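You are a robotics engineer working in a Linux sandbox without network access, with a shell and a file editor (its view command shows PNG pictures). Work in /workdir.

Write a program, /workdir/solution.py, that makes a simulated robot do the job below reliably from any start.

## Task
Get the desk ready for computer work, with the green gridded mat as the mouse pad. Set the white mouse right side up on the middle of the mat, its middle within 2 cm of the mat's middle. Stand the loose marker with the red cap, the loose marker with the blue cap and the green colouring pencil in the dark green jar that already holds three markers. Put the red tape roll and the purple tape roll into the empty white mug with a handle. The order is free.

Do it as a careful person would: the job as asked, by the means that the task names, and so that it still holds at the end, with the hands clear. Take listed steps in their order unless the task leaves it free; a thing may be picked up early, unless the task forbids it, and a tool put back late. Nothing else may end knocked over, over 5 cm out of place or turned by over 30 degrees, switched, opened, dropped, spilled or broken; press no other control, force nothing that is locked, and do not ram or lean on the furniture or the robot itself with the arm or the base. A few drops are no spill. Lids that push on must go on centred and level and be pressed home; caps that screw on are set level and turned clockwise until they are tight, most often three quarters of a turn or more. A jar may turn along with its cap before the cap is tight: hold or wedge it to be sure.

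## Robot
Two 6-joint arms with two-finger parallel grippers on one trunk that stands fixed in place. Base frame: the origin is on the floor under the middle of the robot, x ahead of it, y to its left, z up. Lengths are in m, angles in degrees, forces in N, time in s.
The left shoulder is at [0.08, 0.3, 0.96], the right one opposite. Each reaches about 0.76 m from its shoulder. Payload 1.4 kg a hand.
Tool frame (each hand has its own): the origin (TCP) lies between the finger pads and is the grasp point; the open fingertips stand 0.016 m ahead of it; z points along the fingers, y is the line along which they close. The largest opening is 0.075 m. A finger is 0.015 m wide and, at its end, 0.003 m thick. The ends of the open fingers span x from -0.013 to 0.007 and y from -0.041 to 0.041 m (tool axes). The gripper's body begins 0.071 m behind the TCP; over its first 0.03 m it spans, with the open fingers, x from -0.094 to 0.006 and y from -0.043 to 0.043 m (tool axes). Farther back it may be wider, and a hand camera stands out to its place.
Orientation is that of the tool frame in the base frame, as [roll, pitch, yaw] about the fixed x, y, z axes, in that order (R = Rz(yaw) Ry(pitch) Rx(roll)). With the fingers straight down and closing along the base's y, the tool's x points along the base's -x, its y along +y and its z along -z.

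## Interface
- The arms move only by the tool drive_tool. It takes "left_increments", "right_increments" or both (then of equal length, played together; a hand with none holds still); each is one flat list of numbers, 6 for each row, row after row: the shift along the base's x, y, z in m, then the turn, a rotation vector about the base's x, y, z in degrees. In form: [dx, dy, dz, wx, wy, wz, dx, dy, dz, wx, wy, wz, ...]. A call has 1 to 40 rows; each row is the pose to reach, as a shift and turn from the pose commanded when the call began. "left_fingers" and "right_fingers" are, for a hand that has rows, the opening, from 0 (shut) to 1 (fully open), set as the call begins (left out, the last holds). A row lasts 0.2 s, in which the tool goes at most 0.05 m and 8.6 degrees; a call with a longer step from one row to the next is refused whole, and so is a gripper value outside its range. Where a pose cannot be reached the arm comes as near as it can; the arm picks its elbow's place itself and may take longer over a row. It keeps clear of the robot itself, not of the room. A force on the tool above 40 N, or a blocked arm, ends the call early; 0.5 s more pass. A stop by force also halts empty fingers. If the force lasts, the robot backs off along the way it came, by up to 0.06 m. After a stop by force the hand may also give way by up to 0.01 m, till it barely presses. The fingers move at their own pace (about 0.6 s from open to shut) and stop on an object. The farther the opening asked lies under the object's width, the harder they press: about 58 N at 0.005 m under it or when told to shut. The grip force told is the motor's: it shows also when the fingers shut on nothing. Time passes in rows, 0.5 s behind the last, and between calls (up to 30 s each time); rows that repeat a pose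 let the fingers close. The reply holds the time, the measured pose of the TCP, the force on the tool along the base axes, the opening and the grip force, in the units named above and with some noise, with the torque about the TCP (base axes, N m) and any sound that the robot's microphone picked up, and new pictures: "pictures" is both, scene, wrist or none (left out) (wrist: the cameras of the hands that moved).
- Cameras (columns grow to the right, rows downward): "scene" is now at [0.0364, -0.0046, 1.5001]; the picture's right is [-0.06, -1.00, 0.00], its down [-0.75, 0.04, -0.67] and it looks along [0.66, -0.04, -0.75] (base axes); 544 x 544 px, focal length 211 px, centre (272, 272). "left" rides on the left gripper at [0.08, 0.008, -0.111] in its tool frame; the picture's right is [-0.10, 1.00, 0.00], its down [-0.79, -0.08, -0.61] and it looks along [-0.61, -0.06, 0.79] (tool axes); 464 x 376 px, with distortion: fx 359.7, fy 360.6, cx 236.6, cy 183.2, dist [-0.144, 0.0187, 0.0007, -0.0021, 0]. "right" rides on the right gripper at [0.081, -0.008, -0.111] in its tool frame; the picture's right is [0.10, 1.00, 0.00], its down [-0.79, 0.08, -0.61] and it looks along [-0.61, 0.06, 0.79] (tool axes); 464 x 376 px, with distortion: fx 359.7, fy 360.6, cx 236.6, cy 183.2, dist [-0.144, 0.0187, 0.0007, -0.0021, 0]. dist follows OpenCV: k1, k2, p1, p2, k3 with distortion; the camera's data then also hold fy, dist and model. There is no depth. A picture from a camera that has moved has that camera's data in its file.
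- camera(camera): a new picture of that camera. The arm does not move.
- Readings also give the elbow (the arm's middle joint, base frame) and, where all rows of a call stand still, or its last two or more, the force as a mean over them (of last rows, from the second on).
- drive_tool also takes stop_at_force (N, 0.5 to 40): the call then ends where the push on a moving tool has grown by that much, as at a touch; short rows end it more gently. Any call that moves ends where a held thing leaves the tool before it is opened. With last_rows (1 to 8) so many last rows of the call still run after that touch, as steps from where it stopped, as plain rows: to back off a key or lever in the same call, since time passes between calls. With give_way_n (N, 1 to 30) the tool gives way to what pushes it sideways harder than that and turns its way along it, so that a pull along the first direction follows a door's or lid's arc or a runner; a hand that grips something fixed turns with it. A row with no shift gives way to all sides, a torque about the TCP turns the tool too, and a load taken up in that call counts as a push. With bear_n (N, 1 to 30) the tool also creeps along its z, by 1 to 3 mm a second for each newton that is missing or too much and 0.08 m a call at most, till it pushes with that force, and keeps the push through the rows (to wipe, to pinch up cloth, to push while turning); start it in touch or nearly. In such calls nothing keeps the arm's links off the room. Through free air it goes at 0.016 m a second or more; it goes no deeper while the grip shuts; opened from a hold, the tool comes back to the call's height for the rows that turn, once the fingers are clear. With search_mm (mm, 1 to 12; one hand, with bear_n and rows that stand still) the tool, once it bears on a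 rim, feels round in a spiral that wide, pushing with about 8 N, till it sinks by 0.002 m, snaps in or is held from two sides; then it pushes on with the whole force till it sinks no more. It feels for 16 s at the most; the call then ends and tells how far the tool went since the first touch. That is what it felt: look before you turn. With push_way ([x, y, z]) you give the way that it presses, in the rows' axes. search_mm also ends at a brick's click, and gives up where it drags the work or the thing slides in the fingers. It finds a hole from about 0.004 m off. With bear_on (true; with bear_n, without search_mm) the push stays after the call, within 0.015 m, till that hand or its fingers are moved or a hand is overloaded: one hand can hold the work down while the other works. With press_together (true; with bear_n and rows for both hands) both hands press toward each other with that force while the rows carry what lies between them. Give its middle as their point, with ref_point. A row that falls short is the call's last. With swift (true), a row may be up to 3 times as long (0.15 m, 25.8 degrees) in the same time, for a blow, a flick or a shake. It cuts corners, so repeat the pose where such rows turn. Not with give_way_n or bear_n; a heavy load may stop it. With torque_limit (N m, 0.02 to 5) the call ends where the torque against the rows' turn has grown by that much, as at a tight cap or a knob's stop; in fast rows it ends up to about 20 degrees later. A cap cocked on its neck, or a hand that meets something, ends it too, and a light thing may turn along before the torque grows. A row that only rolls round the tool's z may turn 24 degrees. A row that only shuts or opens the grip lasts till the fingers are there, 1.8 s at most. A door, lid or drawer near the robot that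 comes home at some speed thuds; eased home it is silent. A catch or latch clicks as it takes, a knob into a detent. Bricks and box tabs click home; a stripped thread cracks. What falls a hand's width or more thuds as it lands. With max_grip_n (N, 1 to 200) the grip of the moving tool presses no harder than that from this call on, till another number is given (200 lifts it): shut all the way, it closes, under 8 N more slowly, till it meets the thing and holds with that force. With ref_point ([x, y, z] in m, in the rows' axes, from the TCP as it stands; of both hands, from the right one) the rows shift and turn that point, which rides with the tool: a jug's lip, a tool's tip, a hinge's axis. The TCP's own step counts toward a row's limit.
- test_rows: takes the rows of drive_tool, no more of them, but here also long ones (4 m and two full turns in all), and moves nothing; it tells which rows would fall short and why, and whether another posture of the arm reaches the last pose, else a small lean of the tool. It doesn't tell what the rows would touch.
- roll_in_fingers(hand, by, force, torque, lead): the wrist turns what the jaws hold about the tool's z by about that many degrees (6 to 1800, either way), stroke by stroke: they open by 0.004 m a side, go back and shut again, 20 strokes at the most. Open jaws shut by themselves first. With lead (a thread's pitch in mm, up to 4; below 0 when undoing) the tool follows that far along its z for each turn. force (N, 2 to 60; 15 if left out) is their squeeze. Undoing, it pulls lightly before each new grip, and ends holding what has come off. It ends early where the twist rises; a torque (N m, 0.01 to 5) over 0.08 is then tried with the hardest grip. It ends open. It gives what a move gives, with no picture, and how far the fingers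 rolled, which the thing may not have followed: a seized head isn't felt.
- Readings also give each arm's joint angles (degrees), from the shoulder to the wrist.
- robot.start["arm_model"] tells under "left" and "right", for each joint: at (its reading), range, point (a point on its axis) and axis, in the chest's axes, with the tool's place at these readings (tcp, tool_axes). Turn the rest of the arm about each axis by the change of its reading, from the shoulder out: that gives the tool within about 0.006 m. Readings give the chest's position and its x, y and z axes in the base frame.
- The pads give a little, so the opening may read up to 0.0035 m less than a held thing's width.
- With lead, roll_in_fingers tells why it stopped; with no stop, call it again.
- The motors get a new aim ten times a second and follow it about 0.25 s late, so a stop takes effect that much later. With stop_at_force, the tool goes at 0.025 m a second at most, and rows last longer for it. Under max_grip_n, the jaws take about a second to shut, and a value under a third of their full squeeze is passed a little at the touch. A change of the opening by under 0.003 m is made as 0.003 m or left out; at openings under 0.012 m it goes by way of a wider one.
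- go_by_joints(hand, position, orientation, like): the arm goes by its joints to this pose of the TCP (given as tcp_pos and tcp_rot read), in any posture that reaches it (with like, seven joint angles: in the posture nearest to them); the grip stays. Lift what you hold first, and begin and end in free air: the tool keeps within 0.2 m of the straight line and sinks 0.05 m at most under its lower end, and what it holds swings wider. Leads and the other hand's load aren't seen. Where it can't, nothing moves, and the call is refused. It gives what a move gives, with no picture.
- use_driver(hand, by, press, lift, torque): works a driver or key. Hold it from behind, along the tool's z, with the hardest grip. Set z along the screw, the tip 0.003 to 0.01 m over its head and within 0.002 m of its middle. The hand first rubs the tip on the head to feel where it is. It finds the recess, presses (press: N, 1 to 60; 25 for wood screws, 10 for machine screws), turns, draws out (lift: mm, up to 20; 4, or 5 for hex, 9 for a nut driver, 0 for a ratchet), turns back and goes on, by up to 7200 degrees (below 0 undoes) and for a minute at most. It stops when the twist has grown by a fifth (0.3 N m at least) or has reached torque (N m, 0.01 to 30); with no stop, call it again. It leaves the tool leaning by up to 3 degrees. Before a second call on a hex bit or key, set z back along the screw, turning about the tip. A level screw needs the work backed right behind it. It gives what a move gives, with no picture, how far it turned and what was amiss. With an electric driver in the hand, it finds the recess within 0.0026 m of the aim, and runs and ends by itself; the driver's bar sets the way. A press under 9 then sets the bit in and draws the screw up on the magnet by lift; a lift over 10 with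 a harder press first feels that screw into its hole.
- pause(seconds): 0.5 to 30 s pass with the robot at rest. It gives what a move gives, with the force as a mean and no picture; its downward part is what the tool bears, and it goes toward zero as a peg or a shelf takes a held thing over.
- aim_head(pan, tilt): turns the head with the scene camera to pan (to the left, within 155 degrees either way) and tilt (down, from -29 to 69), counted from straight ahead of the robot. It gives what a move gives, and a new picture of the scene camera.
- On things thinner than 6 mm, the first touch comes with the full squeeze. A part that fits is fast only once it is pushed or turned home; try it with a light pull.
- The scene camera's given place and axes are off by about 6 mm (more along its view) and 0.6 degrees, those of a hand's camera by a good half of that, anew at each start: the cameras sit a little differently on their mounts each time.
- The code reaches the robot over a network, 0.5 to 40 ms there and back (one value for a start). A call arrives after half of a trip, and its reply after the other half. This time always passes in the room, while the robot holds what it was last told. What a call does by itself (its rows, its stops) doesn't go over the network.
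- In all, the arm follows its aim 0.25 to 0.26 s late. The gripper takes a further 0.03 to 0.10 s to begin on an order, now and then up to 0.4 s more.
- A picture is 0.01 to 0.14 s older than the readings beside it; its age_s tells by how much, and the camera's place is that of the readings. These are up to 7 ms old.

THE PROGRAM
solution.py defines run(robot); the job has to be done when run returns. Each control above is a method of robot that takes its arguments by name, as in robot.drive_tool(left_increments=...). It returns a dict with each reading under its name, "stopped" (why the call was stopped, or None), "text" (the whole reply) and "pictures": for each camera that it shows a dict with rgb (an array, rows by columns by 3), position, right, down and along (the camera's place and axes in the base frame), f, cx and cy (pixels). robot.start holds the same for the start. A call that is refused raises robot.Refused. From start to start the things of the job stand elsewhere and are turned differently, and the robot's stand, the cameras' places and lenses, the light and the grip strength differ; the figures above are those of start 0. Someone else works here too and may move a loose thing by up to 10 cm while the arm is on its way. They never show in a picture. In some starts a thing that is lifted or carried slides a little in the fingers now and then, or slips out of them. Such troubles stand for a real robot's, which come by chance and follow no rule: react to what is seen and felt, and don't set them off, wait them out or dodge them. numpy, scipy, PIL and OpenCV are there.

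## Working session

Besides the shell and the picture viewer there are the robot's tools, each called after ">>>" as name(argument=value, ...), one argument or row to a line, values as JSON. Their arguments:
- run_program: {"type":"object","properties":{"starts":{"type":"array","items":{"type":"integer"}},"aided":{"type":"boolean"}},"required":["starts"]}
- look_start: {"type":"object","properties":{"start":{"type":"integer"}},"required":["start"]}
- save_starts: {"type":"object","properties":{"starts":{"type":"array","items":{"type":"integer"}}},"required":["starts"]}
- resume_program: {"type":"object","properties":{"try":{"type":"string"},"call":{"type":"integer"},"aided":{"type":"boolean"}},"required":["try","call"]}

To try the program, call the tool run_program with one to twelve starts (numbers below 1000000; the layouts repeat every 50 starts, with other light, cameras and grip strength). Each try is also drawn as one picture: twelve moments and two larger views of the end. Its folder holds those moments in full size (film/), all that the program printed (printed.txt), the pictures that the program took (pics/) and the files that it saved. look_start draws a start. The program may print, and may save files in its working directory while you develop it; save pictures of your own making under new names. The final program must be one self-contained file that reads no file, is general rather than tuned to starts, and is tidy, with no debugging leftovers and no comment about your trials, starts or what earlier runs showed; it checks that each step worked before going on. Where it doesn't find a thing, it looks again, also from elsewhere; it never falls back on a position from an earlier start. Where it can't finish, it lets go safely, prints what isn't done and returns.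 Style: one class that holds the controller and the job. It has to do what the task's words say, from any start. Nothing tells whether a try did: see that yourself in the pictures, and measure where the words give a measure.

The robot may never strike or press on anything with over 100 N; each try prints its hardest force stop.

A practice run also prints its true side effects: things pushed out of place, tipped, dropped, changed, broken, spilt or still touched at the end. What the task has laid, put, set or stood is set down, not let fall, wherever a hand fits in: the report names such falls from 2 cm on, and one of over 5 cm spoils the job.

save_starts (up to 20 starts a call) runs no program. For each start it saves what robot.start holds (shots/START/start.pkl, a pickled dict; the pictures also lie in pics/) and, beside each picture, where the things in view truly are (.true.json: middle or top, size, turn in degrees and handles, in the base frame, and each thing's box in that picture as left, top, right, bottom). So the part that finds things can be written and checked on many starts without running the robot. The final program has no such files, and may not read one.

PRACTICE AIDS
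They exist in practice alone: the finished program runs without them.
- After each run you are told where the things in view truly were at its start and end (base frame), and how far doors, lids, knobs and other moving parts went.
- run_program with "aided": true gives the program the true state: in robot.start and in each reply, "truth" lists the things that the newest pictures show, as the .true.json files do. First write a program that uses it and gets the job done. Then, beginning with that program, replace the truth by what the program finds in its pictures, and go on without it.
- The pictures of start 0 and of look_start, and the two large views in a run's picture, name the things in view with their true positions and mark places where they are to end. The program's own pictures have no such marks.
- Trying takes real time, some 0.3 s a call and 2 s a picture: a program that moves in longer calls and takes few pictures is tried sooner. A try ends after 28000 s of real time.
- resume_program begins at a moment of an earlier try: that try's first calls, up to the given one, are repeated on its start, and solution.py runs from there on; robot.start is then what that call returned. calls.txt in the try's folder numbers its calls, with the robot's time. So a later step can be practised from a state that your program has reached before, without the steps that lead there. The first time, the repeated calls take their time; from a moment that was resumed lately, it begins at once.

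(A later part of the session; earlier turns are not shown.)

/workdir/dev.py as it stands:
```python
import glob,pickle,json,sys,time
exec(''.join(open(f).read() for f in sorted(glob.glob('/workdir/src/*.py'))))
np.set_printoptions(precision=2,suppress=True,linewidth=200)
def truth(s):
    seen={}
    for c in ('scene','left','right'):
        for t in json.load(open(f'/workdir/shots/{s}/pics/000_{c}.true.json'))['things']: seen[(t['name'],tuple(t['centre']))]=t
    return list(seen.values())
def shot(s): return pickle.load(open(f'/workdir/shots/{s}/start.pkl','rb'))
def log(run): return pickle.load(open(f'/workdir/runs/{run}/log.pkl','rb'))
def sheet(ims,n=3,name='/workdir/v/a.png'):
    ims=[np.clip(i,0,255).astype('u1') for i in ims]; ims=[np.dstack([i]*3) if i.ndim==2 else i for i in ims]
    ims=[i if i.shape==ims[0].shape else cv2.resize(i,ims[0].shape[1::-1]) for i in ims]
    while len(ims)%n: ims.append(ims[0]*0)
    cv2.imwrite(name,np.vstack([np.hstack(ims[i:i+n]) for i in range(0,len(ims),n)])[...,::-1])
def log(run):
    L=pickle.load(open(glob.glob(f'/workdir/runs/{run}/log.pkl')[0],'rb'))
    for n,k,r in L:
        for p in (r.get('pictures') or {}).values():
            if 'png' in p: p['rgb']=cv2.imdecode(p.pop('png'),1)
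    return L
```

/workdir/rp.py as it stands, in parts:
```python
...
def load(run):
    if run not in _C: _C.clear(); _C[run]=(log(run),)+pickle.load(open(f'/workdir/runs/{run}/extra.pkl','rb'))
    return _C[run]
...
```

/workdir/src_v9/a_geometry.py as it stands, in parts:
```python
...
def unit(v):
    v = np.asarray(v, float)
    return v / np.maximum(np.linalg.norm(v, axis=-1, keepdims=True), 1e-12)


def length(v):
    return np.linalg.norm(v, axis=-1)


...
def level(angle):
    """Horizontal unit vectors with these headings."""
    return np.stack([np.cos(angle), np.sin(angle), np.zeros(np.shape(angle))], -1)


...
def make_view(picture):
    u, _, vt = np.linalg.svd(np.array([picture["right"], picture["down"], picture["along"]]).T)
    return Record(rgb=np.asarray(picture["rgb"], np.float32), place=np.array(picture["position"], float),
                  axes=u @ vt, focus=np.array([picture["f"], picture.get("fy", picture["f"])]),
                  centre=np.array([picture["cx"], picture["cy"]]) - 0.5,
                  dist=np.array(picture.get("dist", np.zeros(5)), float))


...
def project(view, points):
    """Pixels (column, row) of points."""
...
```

>>> run_program(
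  starts=[41,42,43,44,45],
)

```text
start 41: the program ran to its end; ended at 662 s after 341 calls; force stops 0; side effects: none; picture: runs/026_start41/film.png
truly, at the start (base frame, m): wireless mouse middle [0.565, 0.295, 0.766], turned -85.0 degrees; craft mat middle [0.53, 0.09, 0.751], turned 90.0 degrees; paint marker middle [0.438, -0.145, 0.756], turned 96.0 degrees; marker jar middle [0.695, 0.184, 0.8], turned 109.0 degrees; paint marker middle [0.48, -0.13, 0.756], turned 90.0 degrees; colouring pencil middle [0.511, -0.128, 0.753], turned 84.0 degrees; washi tape roll middle [0.47, 0.0, 0.759], turned 90.0 degrees; blank mug middle [0.61, -0.081, 0.797], turned 90.0 degrees; washi tape roll middle [0.72, 0.314, 0.757], turned -98.0 degrees; printer copy key middle [0.395, -0.305, 0.868], slid to -0.0 (shut 0.0, open 0.002); printer ink door middle [0.37, -0.31, 0.795], turned to 0.0 degrees (shut 0.0, open 70.0); printer test page key middle [0.435, -0.305, 0.868], slid to -0.0 (shut 0.0, open 0.002); keyboard enter key middle [0.487, 0.39, 0.763], slid to -0.0 (shut 0.0, open 0.002); keyboard delete key middle [0.534, 0.385, 0.763], slid to -0.0 (shut 0.0, open 0.002); keyboard p key middle [0.51, 0.436, 0.763], slid to -0.0 (shut 0.0, open 0.002); keyboard l key middle [0.487, 0.455, 0.763], slid to -0.0 (shut 0.0, open 0.002)
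truly, at the end (base frame, m): wireless mouse middle [0.527, 0.092, 0.768], turned -93.0 degrees; craft mat middle [0.53, 0.09, 0.751], turned 90.0 degrees; paint marker middle [0.706, 0.185, 0.824], turned -1.0 degrees; marker jar middle [0.695, 0.184, 0.8], turned 109.0 degrees; paint marker middle [0.684, 0.185, 0.824], turned -154.0 degrees; colouring pencil middle [0.676, 0.192, 0.833], turned -157.0 degrees; blank mug middle [0.611, -0.081, 0.797], turned 91.0 degrees; washi tape roll middle [0.623, -0.097, 0.778], turned -58.0 degrees; printer lid middle [0.481, -0.508, 0.875], turned to -0.0 degrees (shut 0.0, open 85.0); printer copy key middle [0.395, -0.305, 0.868], slid to -0.0 (shut 0.0, open 0.002); printer test page key middle [0.435, -0.305, 0.868], slid to -0.0 (shut 0.0, open 0.002); printer ink door middle [0.37, -0.31, 0.795], turned to 0.0 degrees (shut 0.0, open 70.0); printer middle [0.522, -0.475, 0.835], turned -90.0 degrees; keyboard space key middle [0.44, 0.555, 0.763], slid to -0.0 (shut 0.0, open 0.002); keyboard v key middle [0.463, 0.579, 0.763], slid to -0.0 (shut 0.0, open 0.002); keyboard b key middle [0.463, 0.553, 0.763], slid to -0.0 (shut 0.0, open 0.002)
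truly, parts that move: printer copy key slides from 0 (shut) to 2 (open) mm: -0 at the start, -0 to -0 on the way, -0 at the end; printer ink door turns from 0 (shut) to 70 (open) degrees: 0 at the start, 0 to 0 on the way, 0 at the end; printer test page key slides from 0 (shut) to 2 (open) mm: -0 at the start, -0 to -0 on the way, -0 at the end; keyboard enter key slides from 0 (shut) to 2 (open) mm: -0 at the start, -0 to -0 on the way, -0 at the end; keyboard delete key slides from 0 (shut) to 2 (open) mm: -0 at the start, -0 to -0 on the way, -0 at the end; keyboard p key slides from 0 (shut) to 2 (open) mm: -0 at the start, -0 to -0 on the way, -0 at the end; keyboard l key slides from 0 (shut) to 2 (open) mm: -0 at the start, -0 to -0 on the way, -0 at the end; printer lid turns from 0 (shut) to 85 (open) degrees: -0 at the start, -0 to -0 on the way, -0 at the end
Trouble: the white mouse is not where it was seen.
Trouble: the mouse is off the middle of the mat.
The desk is ready.

start 42: the program ran to its end; ended at 425 s after 239 calls; force stops 0; side effects: none; picture: runs/026_start42/film.png
truly, at the start (base frame, m): wireless mouse middle [0.401, 0.16, 0.766], turned -85.0 degrees; craft mat middle [0.468, 0.002, 0.751], turned -5.0 degrees; paint marker middle [0.363, -0.184, 0.756], turned 75.0 degrees; marker jar middle [0.673, 0.031, 0.8], turned -29.0 degrees; paint marker middle [0.425, -0.216, 0.756], turned -76.0 degrees; colouring pencil middle [0.48, -0.229, 0.753], turned 90.0 degrees; washi tape roll middle [0.383, 0.069, 0.759], turned -5.0 degrees; blank mug middle [0.56, -0.181, 0.797], turned 90.0 degrees; washi tape roll middle [0.585, 0.152, 0.757], turned -147.0 degrees; printer test page key middle [0.385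, -0.405, 0.868], slid to -0.0 (shut 0.0, open 0.002); printer copy key middle [0.345, -0.405, 0.868], slid to -0.0 (shut 0.0, open 0.002); keyboard enter key middle [0.437, 0.29, 0.763], slid to -0.0 (shut 0.0, open 0.002); keyboard l key middle [0.437, 0.355, 0.763], slid to -0.0 (shut 0.0, open 0.002); keyboard p key middle [0.46, 0.336, 0.763], slid to -0.0 (shut 0.0, open 0.002); keyboard delete key middle [0.484, 0.285, 0.763], slid to -0.0 (shut 0.0, open 0.002); keyboard o key middle [0.46, 0.363, 0.763], slid to -0.0 (shut 0.0, open 0.002)
truly, at the end (base frame, m): wireless mouse middle [0.469, 0.002, 0.768], turned -90.0 degrees; craft mat middle [0.468, 0.002, 0.751], turned -5.0 degrees; paint marker middle [0.687, 0.045, 0.823], turned 37.0 degrees; marker jar middle [0.673, 0.031, 0.8], turned -29.0 degrees; paint marker middle [0.679, 0.035, 0.823], turned -149.0 degrees; colouring pencil middle [0.653, 0.023, 0.833], turned -151.0 degrees; blank mug middle [0.56, -0.181, 0.797], turned 90.0 degrees; printer copy key middle [0.345, -0.405, 0.868], slid to -0.0 (shut 0.0, open 0.002); printer test page key middle [0.385, -0.405, 0.868], slid to -0.0 (shut 0.0, open 0.002); printer ink door middle [0.32, -0.41, 0.795], turned to 0.0 degrees (shut 0.0, open 70.0); printer lid middle [0.431, -0.608, 0.875], turned to -0.0 degrees (shut 0.0, open 85.0); keyboard space key middle [0.39, 0.455, 0.763], slid to -0.0 (shut 0.0, open 0.002); printer middle [0.472, -0.575, 0.835], turned -90.0 degrees; keyboard v key middle [0.413, 0.479, 0.763], slid to -0.0 (shut 0.0, open 0.002); keyboard b key middle [0.413, 0.453, 0.763], slid to -0.0 (shut 0.0, open 0.002); keyboard c key middle [0.413, 0.506, 0.763], slid to -0.0 (shut 0.0, open 0.002)
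truly, parts that move: printer test page key slides from 0 (shut) to 2 (open) mm: -0 at the start, -0 to -0 on the way, -0 at the end; printer copy key slides from 0 (shut) to 2 (open) mm: -0 at the start, -0 to -0 on the way, -0 at the end; keyboard enter key slides from 0 (shut) to 2 (open) mm: -0 at the start, -0 to -0 on the way, -0 at the end; keyboard l key slides from 0 (shut) to 2 (open) mm: -0 at the start, -0 to -0 on the way, -0 at the end; keyboard p key slides from 0 (shut) to 2 (open) mm: -0 at the start, -0 to -0 on the way, -0 at the end; keyboard delete key slides from 0 (shut) to 2 (open) mm: -0 at the start, -0 to -0 on the way, -0 at the end; keyboard o key slides from 0 (shut) to 2 (open) mm: -0 at the start, -0 to -0 on the way, -0 at the end; printer ink door turns from 0 (shut) to 70 (open) degrees: 0 at the start, 0 to 0 on the way, 0 at the end
The desk is ready.

start 43: the program ran to its end; ended at 503 s after 269 calls; force stops 0; side effects: none; picture: runs/026_start43/film.png
truly, at the start (base frame, m): wireless mouse middle [0.433, 0.175, 0.766], turned -85.0 degrees; craft mat middle [0.53, -0.01, 0.751], turned 90.0 degrees; paint marker middle [0.42, -0.261, 0.756], turned 117.0 degrees; marker jar middle [0.718, 0.046, 0.8], turned -112.0 degrees; paint marker middle [0.48, -0.23, 0.756], turned 90.0 degrees; colouring pencil middle [0.538, -0.22, 0.753], turned 81.0 degrees; washi tape roll middle [0.47, -0.1, 0.759], turned 90.0 degrees; blank mug middle [0.61, -0.181, 0.797], turned 90.0 degrees; washi tape roll middle [0.707, 0.17, 0.757], turned -145.0 degrees; printer copy key middle [0.395, -0.405, 0.868], slid to -0.0 (shut 0.0, open 0.002); printer test page key middle [0.435, -0.405, 0.868], slid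 to -0.0 (shut 0.0, open 0.002); printer ink door middle [0.37, -0.41, 0.795], turned to 0.0 degrees (shut 0.0, open 70.0); keyboard enter key middle [0.487, 0.29, 0.763], slid to -0.0 (shut 0.0, open 0.002); keyboard l key middle [0.487, 0.355, 0.763], slid to -0.0 (shut 0.0, open 0.002); keyboard p key middle [0.51, 0.336, 0.763], slid to -0.0 (shut 0.0, open 0.002); keyboard m key middle [0.463, 0.4, 0.763], slid to -0.0 (shut 0.0, open 0.002)
truly, at the end (base frame, m): wireless mouse middle [0.528, -0.01, 0.768], turned -87.0 degrees; craft mat middle [0.53, -0.01, 0.751], turned 90.0 degrees; paint marker middle [0.704, 0.054, 0.824], turned 91.0 degrees; marker jar middle [0.718, 0.046, 0.8], turned -112.0 degrees; paint marker middle [0.729, 0.029, 0.823], turned -13.0 degrees; colouring pencil middle [0.701, 0.029, 0.833], turned 50.0 degrees; blank mug middle [0.612, -0.181, 0.797], turned 91.0 degrees; washi tape roll middle [0.62, -0.193, 0.778], turned 113.0 degrees; printer copy key middle [0.395, -0.405, 0.868], slid to -0.0 (shut 0.0, open 0.002); printer test page key middle [0.435, -0.405, 0.868], slid to -0.0 (shut 0.0, open 0.002); printer ink door middle [0.37, -0.41, 0.795], turned to 0.0 degrees (shut 0.0, open 70.0); printer lid middle [0.481, -0.608, 0.875], turned to -0.0 degrees (shut 0.0, open 85.0); keyboard space key middle [0.44, 0.455, 0.763], slid to -0.0 (shut 0.0, open 0.002); keyboard b key middle [0.463, 0.453, 0.763], slid to -0.0 (shut 0.0, open 0.002); keyboard v key middle [0.463, 0.479, 0.763], slid to -0.0 (shut 0.0, open 0.002); keyboard n key middle [0.463, 0.426, 0.763], slid to -0.0 (shut 0.0, open 0.002)
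truly, parts that move: printer copy key slides from 0 (shut) to 2 (open) mm: -0 at the start, -0 to -0 on the way, -0 at the end; printer test page key slides from 0 (shut) to 2 (open) mm: -0 at the start, -0 to -0 on the way, -0 at the end; printer ink door turns from 0 (shut) to 70 (open) degrees: 0 at the start, 0 to 0 on the way, 0 at the end; keyboard enter key slides from 0 (shut) to 2 (open) mm: -0 at the start, -0 to -0 on the way, -0 at the end; keyboard l key slides from 0 (shut) to 2 (open) mm: -0 at the start, -0 to -0 on the way, -0 at the end; keyboard p key slides from 0 (shut) to 2 (open) mm: -0 at the start, -0 to -0 on the way, -0 at the end; keyboard m key slides from 0 (shut) to 2 (open) mm: -0 at the start, -0 to -0 on the way, -0 at the end; keyboard k key slides from 0 (shut) to 2 (open) mm: -0 at the start, -0 to -0 on the way, -0 at the end
The desk is ready.

start 44: the program ran to its end; ended at 512 s after 264 calls; force stops 0; side effects: none; picture: runs/026_start44/film.png
truly, at the start (base frame, m): wireless mouse middle [0.515, 0.226, 0.766], turned -85.0 degrees; craft mat middle [0.53, 0.04, 0.751], turned 90.0 degrees; paint marker middle [0.426, -0.194, 0.756], turned 104.0 degrees; marker jar middle [0.692, 0.07, 0.8], turned -82.0 degrees; paint marker middle [0.48, -0.18, 0.756], turned 90.0 degrees; colouring pencil middle [0.53, -0.179, 0.753], turned 90.0 degrees; washi tape roll middle [0.47, -0.05, 0.759], turned 90.0 degrees; blank mug middle [0.61, -0.131, 0.797], turned 90.0 degrees; washi tape roll middle [0.678, 0.175, 0.757], turned 16.0 degrees; printer copy key middle [0.395, -0.355, 0.868], slid to -0.0 (shut 0.0, open 0.002); printer ink door middle [0.37, -0.36, 0.795], turned to 0.0 degrees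 (shut 0.0, open 70.0); keyboard enter key middle [0.487, 0.34, 0.763], slid to -0.0 (shut 0.0, open 0.002); keyboard l key middle [0.487, 0.405, 0.763], slid to -0.0 (shut 0.0, open 0.002); keyboard delete key middle [0.534, 0.335, 0.763], slid to -0.0 (shut 0.0, open 0.002); keyboard k key middle [0.487, 0.431, 0.763], slid to -0.0 (shut 0.0, open 0.002); keyboard m key middle [0.463, 0.45, 0.763], slid to -0.0 (shut 0.0, open 0.002)
truly, at the end (base frame, m): wireless mouse middle [0.525, 0.04, 0.768], turned -86.0 degrees; craft mat middle [0.53, 0.04, 0.751], turned 90.0 degrees; paint marker middle [0.706, 0.085, 0.823], turned 38.0 degrees; marker jar middle [0.692, 0.07, 0.8], turned -82.0 degrees; paint marker middle [0.699, 0.073, 0.823], turned 36.0 degrees; colouring pencil middle [0.669, 0.054, 0.833], turned -150.0 degrees; blank mug middle [0.614, -0.131, 0.797], turned 93.0 degrees; washi tape roll middle [0.623, -0.153, 0.778], turned 44.0 degrees; printer copy key middle [0.395, -0.355, 0.868], slid to -0.0 (shut 0.0, open 0.002); printer test page key middle [0.435, -0.355, 0.868], slid to -0.0 (shut 0.0, open 0.002); printer ink door middle [0.37, -0.36, 0.795], turned to 0.0 degrees (shut 0.0, open 70.0); printer lid middle [0.481, -0.558, 0.875], turned to -0.0 degrees (shut 0.0, open 85.0); keyboard space key middle [0.44, 0.505, 0.763], slid to -0.0 (shut 0.0, open 0.002); printer middle [0.522, -0.525, 0.835], turned -90.0 degrees; keyboard b key middle [0.463, 0.503, 0.763], slid to -0.0 (shut 0.0, open 0.002); keyboard v key middle [0.463, 0.529, 0.763], slid to -0.0 (shut 0.0, open 0.002)
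truly, parts that move: printer copy key slides from 0 (shut) to 2 (open) mm: -0 at the start, -0 to -0 on the way, -0 at the end; printer ink door turns from 0 (shut) to 70 (open) degrees: 0 at the start, 0 to 0 on the way, 0 at the end; keyboard enter key slides from 0 (shut) to 2 (open) mm: -0 at the start, -0 to -0 on the way, -0 at the end; keyboard l key slides from 0 (shut) to 2 (open) mm: -0 at the start, -0 to -0 on the way, -0 at the end; keyboard delete key slides from 0 (shut) to 2 (open) mm: -0 at the start, -0 to -0 on the way, -0 at the end; keyboard k key slides from 0 (shut) to 2 (open) mm: -0 at the start, -0 to -0 on the way, -0 at the end; keyboard m key slides from 0 (shut) to 2 (open) mm: -0 at the start, -0 to -0 on the way, -0 at the end; printer lid turns from 0 (shut) to 85 (open) degrees: -0 at the start, -0 to -0 on the way, -0 at the end
Trouble: the marker with the blue cap is not where it was seen.
The desk is ready.

start 45: the program ran to its end; ended at 501 s after 266 calls; force stops 0; side effects: none; picture: runs/026_start45/film.png
truly, at the start (base frame, m): wireless mouse middle [0.393, 0.265, 0.766], turned -85.0 degrees; craft mat middle [0.48, 0.09, 0.751], turned 90.0 degrees; paint marker middle [0.361, -0.148, 0.756], turned -76.0 degrees; marker jar middle [0.674, 0.158, 0.8], turned -89.0 degrees; paint marker middle [0.436, -0.114, 0.756], turned -105.0 degrees; colouring pencil middle [0.48, -0.129, 0.753], turned 90.0 degrees; washi tape roll middle [0.42, 0.0, 0.759], turned 90.0 degrees; blank mug middle [0.56, -0.081, 0.797], turned 90.0 degrees; washi tape roll middle [0.646, 0.3, 0.757], turned -179.0 degrees; printer test page key middle [0.385, -0.305, 0.868], slid to -0.0 (shut 0.0, open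 0.002); printer copy key middle [0.345, -0.305, 0.868], slid to -0.0 (shut 0.0, open 0.002); printer ink door middle [0.32, -0.31, 0.795], turned to 0.0 degrees (shut 0.0, open 70.0); keyboard enter key middle [0.437, 0.39, 0.763], slid to -0.0 (shut 0.0, open 0.002); keyboard delete key middle [0.484, 0.385, 0.763], slid to -0.0 (shut 0.0, open 0.002); keyboard p key middle [0.46, 0.436, 0.763], slid to -0.0 (shut 0.0, open 0.002); keyboard l key middle [0.437, 0.455, 0.763], slid to -0.0 (shut 0.0, open 0.002)
truly, at the end (base frame, m): wireless mouse middle [0.48, 0.092, 0.768], turned -89.0 degrees; craft mat middle [0.48, 0.09, 0.751], turned 90.0 degrees; paint marker middle [0.68, 0.177, 0.824], turned -100.0 degrees; marker jar middle [0.674, 0.158, 0.8], turned -89.0 degrees; paint marker middle [0.681, 0.16, 0.824], turned -147.0 degrees; colouring pencil middle [0.66, 0.146, 0.833], turned -144.0 degrees; blank mug middle [0.56, -0.082, 0.797], turned 91.0 degrees; printer lid middle [0.431, -0.508, 0.875], turned to -0.0 degrees (shut 0.0, open 85.0); printer copy key middle [0.345, -0.305, 0.868], slid to -0.0 (shut 0.0, open 0.002); printer test page key middle [0.385, -0.305, 0.868], slid to -0.0 (shut 0.0, open 0.002); printer middle [0.472, -0.475, 0.835], turned -90.0 degrees; printer ink door middle [0.32, -0.31, 0.795], turned to 0.0 degrees (shut 0.0, open 70.0); keyboard space key middle [0.39, 0.555, 0.763], slid to -0.0 (shut 0.0, open 0.002); keyboard c key middle [0.413, 0.606, 0.763], slid to -0.0 (shut 0.0, open 0.002); keyboard v key middle [0.413, 0.579, 0.763], slid to -0.0 (shut 0.0, open 0.002); keyboard x key middle [0.413, 0.632, 0.763], slid to -0.0 (shut 0.0, open 0.002)
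truly, parts that move: printer test page key slides from 0 (shut) to 2 (open) mm: -0 at the start, -0 to -0 on the way, -0 at the end; printer copy key slides from 0 (shut) to 2 (open) mm: -0 at the start, -0 to -0 on the way, -0 at the end; printer ink door turns from 0 (shut) to 70 (open) degrees: 0 at the start, 0 to 0 on the way, 0 at the end; keyboard enter key slides from 0 (shut) to 2 (open) mm: -0 at the start, -0 to -0 on the way, -0 at the end; keyboard delete key slides from 0 (shut) to 2 (open) mm: -0 at the start, -0 to -0 on the way, -0 at the end; keyboard p key slides from 0 (shut) to 2 (open) mm: -0 at the start, -0 to -0 on the way, -0 at the end; keyboard l key slides from 0 (shut) to 2 (open) mm: -0 at the start, -0 to -0 on the way, -0 at the end; printer lid turns from 0 (shut) to 85 (open) degrees: -0 at the start, -0 to -0 on the way, -0 at the end
Trouble: stopped in row 3 (left hand): the held thing left the tool; the commanded pose is now the measured one.
Trouble: the white mouse has slipped out of the hand.
The desk is ready.
```

>>> run_program(
  starts=[46,47,48,49,186],
)

```text
start 46: the program ran to its end; ended at 464 s after 254 calls; force stops 0; side effects: none; picture: runs/027_start46/film.png
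truly, at the start (base frame, m): wireless mouse middle [0.484, 0.248, 0.766], turned -85.0 degrees; craft mat middle [0.48, 0.04, 0.751], turned 90.0 degrees; paint marker middle [0.375, -0.168, 0.756], turned 74.0 degrees; marker jar middle [0.684, 0.111, 0.8], turned 68.0 degrees; paint marker middle [0.436, -0.218, 0.756], turned 84.0 degrees; colouring pencil middle [0.48, -0.179, 0.753], turned 90.0 degrees; washi tape roll middle [0.42, -0.05, 0.759], turned 90.0 degrees; blank mug middle [0.56, -0.131, 0.797], turned 90.0 degrees; washi tape roll middle [0.621, 0.203, 0.757], turned -12.0 degrees; printer copy key middle [0.345, -0.355, 0.868], slid to -0.0 (shut 0.0, open 0.002); printer test page key middle [0.385, -0.355, 0.868], slid to -0.0 (shut 0.0, open 0.002); printer ink door middle [0.32, -0.36, 0.795], turned to 0.0 degrees (shut 0.0, open 70.0); keyboard enter key middle [0.437, 0.34, 0.763], slid to -0.0 (shut 0.0, open 0.002); keyboard delete key middle [0.484, 0.335, 0.763], slid to -0.0 (shut 0.0, open 0.002); keyboard p key middle [0.46, 0.386, 0.763], slid to -0.0 (shut 0.0, open 0.002); keyboard l key middle [0.437, 0.405, 0.763], slid to -0.0 (shut 0.0, open 0.002)
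truly, at the end (base frame, m): wireless mouse middle [0.475, 0.042, 0.768], turned -87.0 degrees; craft mat middle [0.48, 0.04, 0.751], turned 90.0 degrees; marker jar middle [0.684, 0.111, 0.8], turned 68.0 degrees; paint marker middle [0.692, 0.113, 0.823], turned 32.0 degrees; colouring pencil middle [0.668, 0.099, 0.833], turned -147.0 degrees; blank mug middle [0.56, -0.131, 0.797], turned 90.0 degrees; printer copy key middle [0.345, -0.355, 0.868], slid to -0.0 (shut 0.0, open 0.002); printer test page key middle [0.385, -0.355, 0.868], slid to -0.0 (shut 0.0, open 0.002); printer lid middle [0.431, -0.558, 0.875], turned to -0.0 degrees (shut 0.0, open 85.0); printer ink door middle [0.32, -0.36, 0.795], turned to 0.0 degrees (shut 0.0, open 70.0); printer middle [0.472, -0.525, 0.835], turned -90.0 degrees; keyboard space key middle [0.39, 0.505, 0.763], slid to -0.0 (shut 0.0, open 0.002); keyboard v key middle [0.413, 0.529, 0.763], slid to -0.0 (shut 0.0, open 0.002); keyboard b key middle [0.413, 0.503, 0.763], slid to -0.0 (shut 0.0, open 0.002); keyboard c key middle [0.413, 0.556, 0.763], slid to -0.0 (shut 0.0, open 0.002); keyboard n key middle [0.413, 0.476, 0.763], slid to -0.0 (shut 0.0, open 0.002)
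truly, parts that move: printer copy key slides from 0 (shut) to 2 (open) mm: -0 at the start, -0 to -0 on the way, -0 at the end; printer test page key slides from 0 (shut) to 2 (open) mm: -0 at the start, -0 to -0 on the way, -0 at the end; printer ink door turns from 0 (shut) to 70 (open) degrees: 0 at the start, 0 to 0 on the way, 0 at the end; keyboard enter key slides from 0 (shut) to 2 (open) mm: -0 at the start, -0 to -0 on the way, -0 at the end; keyboard delete key slides from 0 (shut) to 2 (open) mm: -0 at the start, -0 to -0 on the way, -0 at the end; keyboard p key slides from 0 (shut) to 2 (open) mm: -0 at the start, -0 to -0 on the way, -0 at the end; keyboard l key slides from 0 (shut) to 2 (open) mm: -0 at the start, -0 to -0 on the way, -0 at the end; printer lid turns from 0 (shut) to 85 (open) degrees: -0 at the start, -0 to -0 on the way, -0 at the end
The desk is ready.

start 47: the program ran to its end; ended at 438 s after 229 calls; force stops 0; side effects: none; picture: runs/027_start47/film.png
truly, at the start (base frame, m): wireless mouse middle [0.479, 0.175, 0.766], turned -85.0 degrees; craft mat middle [0.43, -0.01, 0.751], turned 90.0 degrees; paint marker middle [0.309, -0.204, 0.756], turned 81.0 degrees; marker jar middle [0.577, 0.04, 0.8], turned -25.0 degrees; paint marker middle [0.38, -0.23, 0.756], turned 90.0 degrees; colouring pencil middle [0.43, -0.229, 0.753], turned 90.0 degrees; washi tape roll middle [0.37, -0.1, 0.759], turned 90.0 degrees; blank mug middle [0.51, -0.181, 0.797], turned 90.0 degrees; washi tape roll middle [0.588, 0.139, 0.757], turned -70.0 degrees; keyboard enter key middle [0.387, 0.29, 0.763], slid to -0.0 (shut 0.0, open 0.002); printer test page key middle [0.335, -0.405, 0.868], slid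 to -0.0 (shut 0.0, open 0.002); keyboard delete key middle [0.434, 0.285, 0.763], slid to -0.0 (shut 0.0, open 0.002); keyboard p key middle [0.41, 0.336, 0.763], slid to -0.0 (shut 0.0, open 0.002); keyboard l key middle [0.387, 0.355, 0.763], slid to -0.0 (shut 0.0, open 0.002); keyboard zero key middle [0.434, 0.344, 0.763], slid to -0.0 (shut 0.0, open 0.002); keyboard o key middle [0.41, 0.363, 0.763], slid to -0.0 (shut 0.0, open 0.002)
truly, at the end (base frame, m): wireless mouse middle [0.428, -0.009, 0.768], turned -88.0 degrees; craft mat middle [0.43, -0.01, 0.751], turned 90.0 degrees; paint marker middle [0.591, 0.056, 0.824], turned 39.0 degrees; marker jar middle [0.577, 0.04, 0.8], turned -25.0 degrees; paint marker middle [0.582, 0.048, 0.824], turned 46.0 degrees; colouring pencil middle [0.564, 0.031, 0.833], turned 34.0 degrees; blank mug middle [0.508, -0.182, 0.797], turned 94.0 degrees; washi tape roll middle [0.506, -0.195, 0.778], turned -166.0 degrees; printer copy key middle [0.295, -0.405, 0.868], slid to -0.0 (shut 0.0, open 0.002); printer test page key middle [0.335, -0.405, 0.868], slid to -0.0 (shut 0.0, open 0.002); printer lid middle [0.381, -0.608, 0.875], turned to -0.0 degrees (shut 0.0, open 85.0); printer ink door middle [0.27, -0.41, 0.795], turned to 0.0 degrees (shut 0.0, open 70.0); printer middle [0.422, -0.575, 0.835], turned -90.0 degrees; keyboard space key middle [0.34, 0.455, 0.763], slid to -0.0 (shut 0.0, open 0.002); keyboard b key middle [0.363, 0.453, 0.763], slid to -0.0 (shut 0.0, open 0.002); keyboard v key middle [0.363, 0.479, 0.763], slid to -0.0 (shut 0.0, open 0.002)
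truly, parts that move: keyboard enter key slides from 0 (shut) to 2 (open) mm: -0 at the start, -0 to -0 on the way, -0 at the end; printer test page key slides from 0 (shut) to 2 (open) mm: -0 at the start, -0 to -0 on the way, -0 at the end; keyboard delete key slides from 0 (shut) to 2 (open) mm: -0 at the start, -0 to -0 on the way, -0 at the end; keyboard p key slides from 0 (shut) to 2 (open) mm: -0 at the start, -0 to -0 on the way, -0 at the end; keyboard l key slides from 0 (shut) to 2 (open) mm: -0 at the start, -0 to -0 on the way, -0 at the end; keyboard zero key slides from 0 (shut) to 2 (open) mm: -0 at the start, -0 to -0 on the way, -0 at the end; keyboard o key slides from 0 (shut) to 2 (open) mm: -0 at the start, -0 to -0 on the way, -0 at the end; printer copy key slides from 0 (shut) to 2 (open) mm: -0 at the start, -0 to -0 on the way, -0 at the end
The desk is ready.

start 48: the program ran to its end; ended at 494 s after 253 calls; force stops 0; side effects: none; picture: runs/027_start48/film.png
truly, at the start (base frame, m): wireless mouse middle [0.434, 0.259, 0.766], turned -85.0 degrees; craft mat middle [0.48, 0.09, 0.751], turned 90.0 degrees; paint marker middle [0.359, -0.007, 0.756], turned 76.0 degrees; marker jar middle [0.64, 0.14, 0.8], turned -48.0 degrees; paint marker middle [0.387, -0.135, 0.756], turned -24.0 degrees; colouring pencil middle [0.48, -0.129, 0.753], turned 90.0 degrees; washi tape roll middle [0.42, 0.0, 0.759], turned 90.0 degrees; blank mug middle [0.56, -0.081, 0.797], turned 90.0 degrees; washi tape roll middle [0.68, 0.305, 0.757], turned -57.0 degrees; printer test page key middle [0.385, -0.305, 0.868], slid to -0.0 (shut 0.0, open 0.002); printer copy key middle [0.345, -0.305, 0.868], slid to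 -0.0 (shut 0.0, open 0.002); printer ink door middle [0.32, -0.31, 0.795], turned to 0.0 degrees (shut 0.0, open 70.0); keyboard enter key middle [0.437, 0.39, 0.763], slid to -0.0 (shut 0.0, open 0.002); keyboard delete key middle [0.484, 0.385, 0.763], slid to -0.0 (shut 0.0, open 0.002); keyboard p key middle [0.46, 0.436, 0.763], slid to -0.0 (shut 0.0, open 0.002); keyboard l key middle [0.437, 0.455, 0.763], slid to -0.0 (shut 0.0, open 0.002)
truly, at the end (base frame, m): wireless mouse middle [0.475, 0.091, 0.768], turned -88.0 degrees; craft mat middle [0.48, 0.09, 0.751], turned 90.0 degrees; paint marker middle [0.623, 0.158, 0.824], turned -76.0 degrees; marker jar middle [0.64, 0.14, 0.8], turned -48.0 degrees; paint marker middle [0.647, 0.152, 0.82], turned 27.0 degrees; colouring pencil middle [0.626, 0.129, 0.833], turned -143.0 degrees; blank mug middle [0.563, -0.08, 0.797], turned 88.0 degrees; washi tape roll middle [0.569, -0.093, 0.778], turned -122.0 degrees; printer lid middle [0.431, -0.508, 0.875], turned to -0.0 degrees (shut 0.0, open 85.0); printer copy key middle [0.345, -0.305, 0.868], slid to -0.0 (shut 0.0, open 0.002); printer test page key middle [0.385, -0.305, 0.868], slid to -0.0 (shut 0.0, open 0.002); printer middle [0.472, -0.475, 0.835], turned -90.0 degrees; printer ink door middle [0.32, -0.31, 0.795], turned to 0.0 degrees (shut 0.0, open 70.0); keyboard space key middle [0.39, 0.555, 0.763], slid to -0.0 (shut 0.0, open 0.002); keyboard v key middle [0.413, 0.579, 0.763], slid to -0.0 (shut 0.0, open 0.002); keyboard c key middle [0.413, 0.606, 0.763], slid to -0.0 (shut 0.0, open 0.002)
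truly, parts that move: printer test page key slides from 0 (shut) to 2 (open) mm: -0 at the start, -0 to -0 on the way, -0 at the end; printer copy key slides from 0 (shut) to 2 (open) mm: -0 at the start, -0 to -0 on the way, -0 at the end; printer ink door turns from 0 (shut) to 70 (open) degrees: 0 at the start, 0 to 0 on the way, 0 at the end; keyboard enter key slides from 0 (shut) to 2 (open) mm: -0 at the start, -0 to -0 on the way, -0 at the end; keyboard delete key slides from 0 (shut) to 2 (open) mm: -0 at the start, -0 to -0 on the way, -0 at the end; keyboard p key slides from 0 (shut) to 2 (open) mm: -0 at the start, -0 to -0 on the way, -0 at the end; keyboard l key slides from 0 (shut) to 2 (open) mm: -0 at the start, -0 to -0 on the way, -0 at the end; printer lid turns from 0 (shut) to 85 (open) degrees: -0 at the start, -0 to -0 on the way, -0 at the end
The desk is ready.

start 49: the program ran to its end; ended at 425 s after 225 calls; force stops 0; side effects: none; picture: runs/027_start49/film.png
truly, at the start (base frame, m): wireless mouse middle [0.327, 0.191, 0.766], turned -85.0 degrees; craft mat middle [0.43, -0.01, 0.751], turned 90.0 degrees; paint marker middle [0.31, -0.244, 0.756], turned 96.0 degrees; marker jar middle [0.628, 0.01, 0.8], turned 136.0 degrees; paint marker middle [0.357, -0.259, 0.756], turned 100.0 degrees; colouring pencil middle [0.43, -0.251, 0.753], turned 80.0 degrees; washi tape roll middle [0.37, -0.1, 0.759], turned 90.0 degrees; blank mug middle [0.51, -0.181, 0.797], turned 90.0 degrees; washi tape roll middle [0.6, 0.115, 0.757], turned -53.0 degrees; keyboard enter key middle [0.387, 0.29, 0.763], slid to -0.0 (shut 0.0, open 0.002); printer test page key middle [0.335, -0.405, 0.868], slid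 to -0.0 (shut 0.0, open 0.002); keyboard p key middle [0.41, 0.336, 0.763], slid to -0.0 (shut 0.0, open 0.002); keyboard delete key middle [0.434, 0.285, 0.763], slid to -0.0 (shut 0.0, open 0.002); keyboard l key middle [0.387, 0.355, 0.763], slid to -0.0 (shut 0.0, open 0.002); keyboard zero key middle [0.434, 0.344, 0.763], slid to -0.0 (shut 0.0, open 0.002); keyboard o key middle [0.41, 0.363, 0.763], slid to -0.0 (shut 0.0, open 0.002)
truly, at the end (base frame, m): wireless mouse middle [0.43, -0.009, 0.768], turned -92.0 degrees; craft mat middle [0.43, -0.01, 0.751], turned 90.0 degrees; marker jar middle [0.628, 0.01, 0.8], turned 136.0 degrees; paint marker middle [0.627, 0.009, 0.824], turned 28.0 degrees; colouring pencil middle [0.615, 0.002, 0.833], turned 28.0 degrees; blank mug middle [0.51, -0.183, 0.797], turned 92.0 degrees; printer copy key middle [0.295, -0.405, 0.868], slid to -0.0 (shut 0.0, open 0.002); printer test page key middle [0.335, -0.405, 0.868], slid to -0.0 (shut 0.0, open 0.002); printer lid middle [0.381, -0.608, 0.875], turned to -0.0 degrees (shut 0.0, open 85.0); printer ink door middle [0.27, -0.41, 0.795], turned to 0.0 degrees (shut 0.0, open 70.0); keyboard space key middle [0.34, 0.455, 0.763], slid to -0.0 (shut 0.0, open 0.002); keyboard b key middle [0.363, 0.453, 0.763], slid to -0.0 (shut 0.0, open 0.002); keyboard v key middle [0.363, 0.479, 0.763], slid to -0.0 (shut 0.0, open 0.002); printer middle [0.422, -0.575, 0.835], turned -90.0 degrees; keyboard n key middle [0.363, 0.426, 0.763], slid to -0.0 (shut 0.0, open 0.002); keyboard c key middle [0.363, 0.506, 0.763], slid to -0.0 (shut 0.0, open 0.002)
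truly, parts that move: keyboard enter key slides from 0 (shut) to 2 (open) mm: -0 at the start, -0 to -0 on the way, -0 at the end; printer test page key slides from 0 (shut) to 2 (open) mm: -0 at the start, -0 to -0 on the way, -0 at the end; keyboard p key slides from 0 (shut) to 2 (open) mm: -0 at the start, -0 to -0 on the way, -0 at the end; keyboard delete key slides from 0 (shut) to 2 (open) mm: -0 at the start, -0 to -0 on the way, -0 at the end; keyboard l key slides from 0 (shut) to 2 (open) mm: -0 at the start, -0 to -0 on the way, -0 at the end; keyboard zero key slides from 0 (shut) to 2 (open) mm: -0 at the start, -0 to -0 on the way, -0 at the end; keyboard o key slides from 0 (shut) to 2 (open) mm: -0 at the start, -0 to -0 on the way, -0 at the end; printer copy key slides from 0 (shut) to 2 (open) mm: -0 at the start, -0 to -0 on the way, -0 at the end
The desk is ready.

start 186: the program ran to its end; ended at 531 s after 253 calls; force stops 0; side effects: none; picture: runs/027_start186/film.png
truly, at the start (base frame, m): wireless mouse middle [0.287, 0.156, 0.766], turned -40.0 degrees; craft mat middle [0.453, 0.085, 0.751], turned 135.0 degrees; paint marker middle [0.537, -0.141, 0.756], turned 135.0 degrees; marker jar middle [0.518, 0.235, 0.8], turned 14.0 degrees; paint marker middle [0.58, -0.136, 0.756], turned -43.0 degrees; colouring pencil middle [0.604, -0.061, 0.753], turned -38.0 degrees; washi tape roll middle [0.474, -0.021, 0.759], turned 135.0 degrees; blank mug middle [0.63, 0.02, 0.797], turned 135.0 degrees; washi tape roll middle [0.414, 0.283, 0.757], turned -127.0 degrees; paint marker middle [0.506, 0.246, 0.824], turned 14.0 degrees; paint marker middle [0.513, 0.219, 0.824], turned 14.0 degrees; paint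 marker middle [0.533, 0.239, 0.824], turned 14.0 degrees; keyboard delete key middle [0.247, 0.296, 0.763], slid to -0.0 (shut 0.0, open 0.002); laptop stand middle [0.273, 0.457, 0.826], turned -45.0 degrees; keyboard enter key middle [0.21, 0.267, 0.763], slid to -0.0 (shut 0.0, open 0.002); keyboard zero key middle [0.205, 0.338, 0.763], slid to -0.0 (shut 0.0, open 0.002)
truly, at the end (base frame, m): wireless mouse middle [0.455, 0.085, 0.768], turned -43.0 degrees; craft mat middle [0.453, 0.085, 0.751], turned 135.0 degrees; paint marker middle [0.526, 0.252, 0.823], turned 52.0 degrees; marker jar middle [0.518, 0.235, 0.8], turned 14.0 degrees; paint marker middle [0.52, 0.241, 0.823], turned -125.0 degrees; colouring pencil middle [0.503, 0.216, 0.833], turned -130.0 degrees; blank mug middle [0.63, 0.02, 0.797], turned 135.0 degrees; laptop stand middle [0.273, 0.457, 0.826], turned -45.0 degrees; mint desk organiser middle [0.156, 0.643, 0.859], turned 45.0 degrees; phone middle [0.272, 0.456, 0.754], turned 49.0 degrees; keyboard nine key middle [0.186, 0.357, 0.763], slid to -0.0 (shut 0.0, open 0.002); keyboard zero key middle [0.205, 0.338, 0.763], slid to -0.0 (shut 0.0, open 0.002); keyboard o key middle [0.175, 0.335, 0.763], slid to -0.0 (shut 0.0, open 0.002); wireless keyboard middle [0.115, 0.362, 0.755], turned -45.0 degrees; keyboard p key middle [0.194, 0.316, 0.763], slid to -0.0 (shut 0.0, open 0.002); keyboard delete key middle [0.247, 0.296, 0.763], slid to -0.0 (shut 0.0, open 0.002)
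truly, parts that move: keyboard delete key slides from 0 (shut) to 2 (open) mm: -0 at the start, -0 to -0 on the way, -0 at the end; keyboard enter key slides from 0 (shut) to 2 (open) mm: -0 at the start, -0 to -0 on the way, -0 at the end; keyboard zero key slides from 0 (shut) to 2 (open) mm: -0 at the start, -0 to -0 on the way, -0 at the end; printer copy key slides from 0 (shut) to 2 (open) mm: -0 at the start, -0 to -0 on the way, -0 at the end; printer ink door turns from 0 (shut) to 70 (open) degrees: 0 at the start, 0 to 0 on the way, 0 at the end; printer test page key slides from 0 (shut) to 2 (open) mm: -0 at the start, -0 to -0 on the way, -0 at the end; keyboard nine key slides from 0 (shut) to 2 (open) mm: -0 at the start, -0 to -0 on the way, -0 at the end; keyboard one key slides from 0 (shut) to 2 (open) mm: -0 at the start, -0 to -0 on the way, -0 at the end
The desk is ready.
```

```bash
cd /workdir; ls runs/026_start42; ls runs/026_start42/pics | tail -80 | tr '\n' ' '
```

```text
calls.txt
film
film.png
pics
printed.txt
solution.py
025_left.json 025_left.png 028_left.json 028_left.png 030_left.json 030_left.png 033_left.json 033_left.png 035_scene.json 035_scene.png 038_right.json 038_right.png 040_right.json 040_right.png 043_right.json 043_right.png 045_right.json 045_right.png 048_right.json 048_right.png 050_right.json 050_right.png 053_right.json 053_right.png 056_right.json 056_right.png 059_scene.json 059_scene.png 061_left.json 061_left.png 066_right.json 066_right.png 068_scene.json 068_scene.png 071_right.json 071_right.png 084_right.json 084_right.png 101_right.json 101_right.png 103_scene.json 103_scene.png 106_right.json 106_right.png 120_right.json 120_right.png 137_right.json 137_right.png 139_scene.json 139_scene.png 141_right.json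 141_right.png 157_left.json 157_left.png 174_left.json 174_left.png 178_scene.json 178_scene.png 180_right.json 180_right.png 191_left.json 191_left.png 209_left.json 209_left.png 213_scene.json 213_scene.png 215_right.json 215_right.png 225_left.json 225_left.png 242_left.json 242_left.png 245_scene.json 245_scene.png 247_left.json 247_left.png 269_left.json 269_left.png 271_scene.json 271_scene.png 
```

```bash
cd /workdir; cat runs/026_start42/pics/137_right.json | head -c 600; echo; cat > k7.py <<'E'
from dev import *
R={'026_start41':((.61,-.081,90),(.695,.184)),'026_start42':((.56,-.181,90),(.673,.031)),'026_start43':((.61,-.181,90),(.718,.046)),
'026_start44':((.61,-.131,90),(.692,.07)),'026_start45':((.56,-.081,90),(.674,.158)),'027_start46':((.56,-.131,90),(.684,.111)),
'027_start47':((.51,-.181,90),(.577,.04)),'027_start48':((.56,-.081,90),(.64,.14)),'027_start49':((.51,-.181,90),(.628,.01)),'027_start186':((.63,.02,135),(.518,.235))}
def crop(v,p,half,label,size=300):
    c=project(v,p); z=size/2/(half*v.focus[0]/length(p-v.place)); M=np.array([[z,0,size/2-z*c[0]],[0,z,size/2-z*c[1]]])
    im=cv2.warpAffine(v.rgb,M,(size,size),flags=cv2.INTER_CUBIC).clip(0,255).astype('u1'); cv2.putText(im,label,(3,16),0,.55,(255,255,0),2); return im
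def views(run):
    for f in sorted(glob.glob(f'runs/{run}/pics/*.png')):
        d=json.load(open(f[:-3]+'json')); d['rgb']=cv2.imread(f)[...,::-1]; yield f.split('/')[-1][:-4],make_view(d)
for part,runs in (('a',list(R)[:5]),('b',list(R)[5:])):
    ims=[]
    for run in runs:
        (mx,my,ma),jar=R[run]; mug=np.array([mx,my,.83])-.0185*level(np.radians(ma)); jar=np.r_[jar,.87]; V=list(views(run)); s=run.split('start')[1]
        def sees(v,p,far): c=project(v,p); return length(p-v.place)<far and 40<c[0]<424 and 20<c[1]<356
        first=[i for i,(n,v) in enumerate(V) if 'scene' in n and int(n[:3])>60][0]
        ends=[V[i] for i in range(first,len(V)-1) if 'scene' not in V[i][0] and 'scene' in V[i+1][0]]
        M=[(n,v) for n,v in ends if sees(v,mug,.36) and unit(mug-v.place)[2]<-.75][:3]; J=[(n,v) for n,v in ends if sees(v,jar,.5)]
        J=[x for x in J if length(project(x[1],jar)-[236,183])<150][-1:]
        row=[crop(v,mug,.085,s+' '+n) for n,v in (M[:1]+M[-1:])]+[crop(v,jar,.09,s+' '+n) for n,v in J]
        while len(row)<3: row.append(np.zeros((300,300,3),'u1'))
        n,v=[x for x in V if 'scene' in x[0]][-1]; mid=np.r_[(mug[:2]+jar[:2])/2*.88,.75]
        row+=[crop(v,mid,.36,s+' '+n),crop(v,jar,.1,s+' '+n)]
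        ims+=row
    sheet(ims,5,f'v/{part}.png')
E
python3 k7.py
```

```text
{"position": [0.5042, -0.0899, 0.9828], "right": [0.8756, 0.4227, 0.2339], "down": [0.004, -0.4904, 0.8715], "along": [0.4831, -0.7622, -0.431], "f": 359.7, "cx": 236.6, "cy": 183.2, "fy": 360.6, "dist": [-0.144, 0.0187, 0.0007, -0.0021, 0], "model": "radial", "age_s": 0.092}
```

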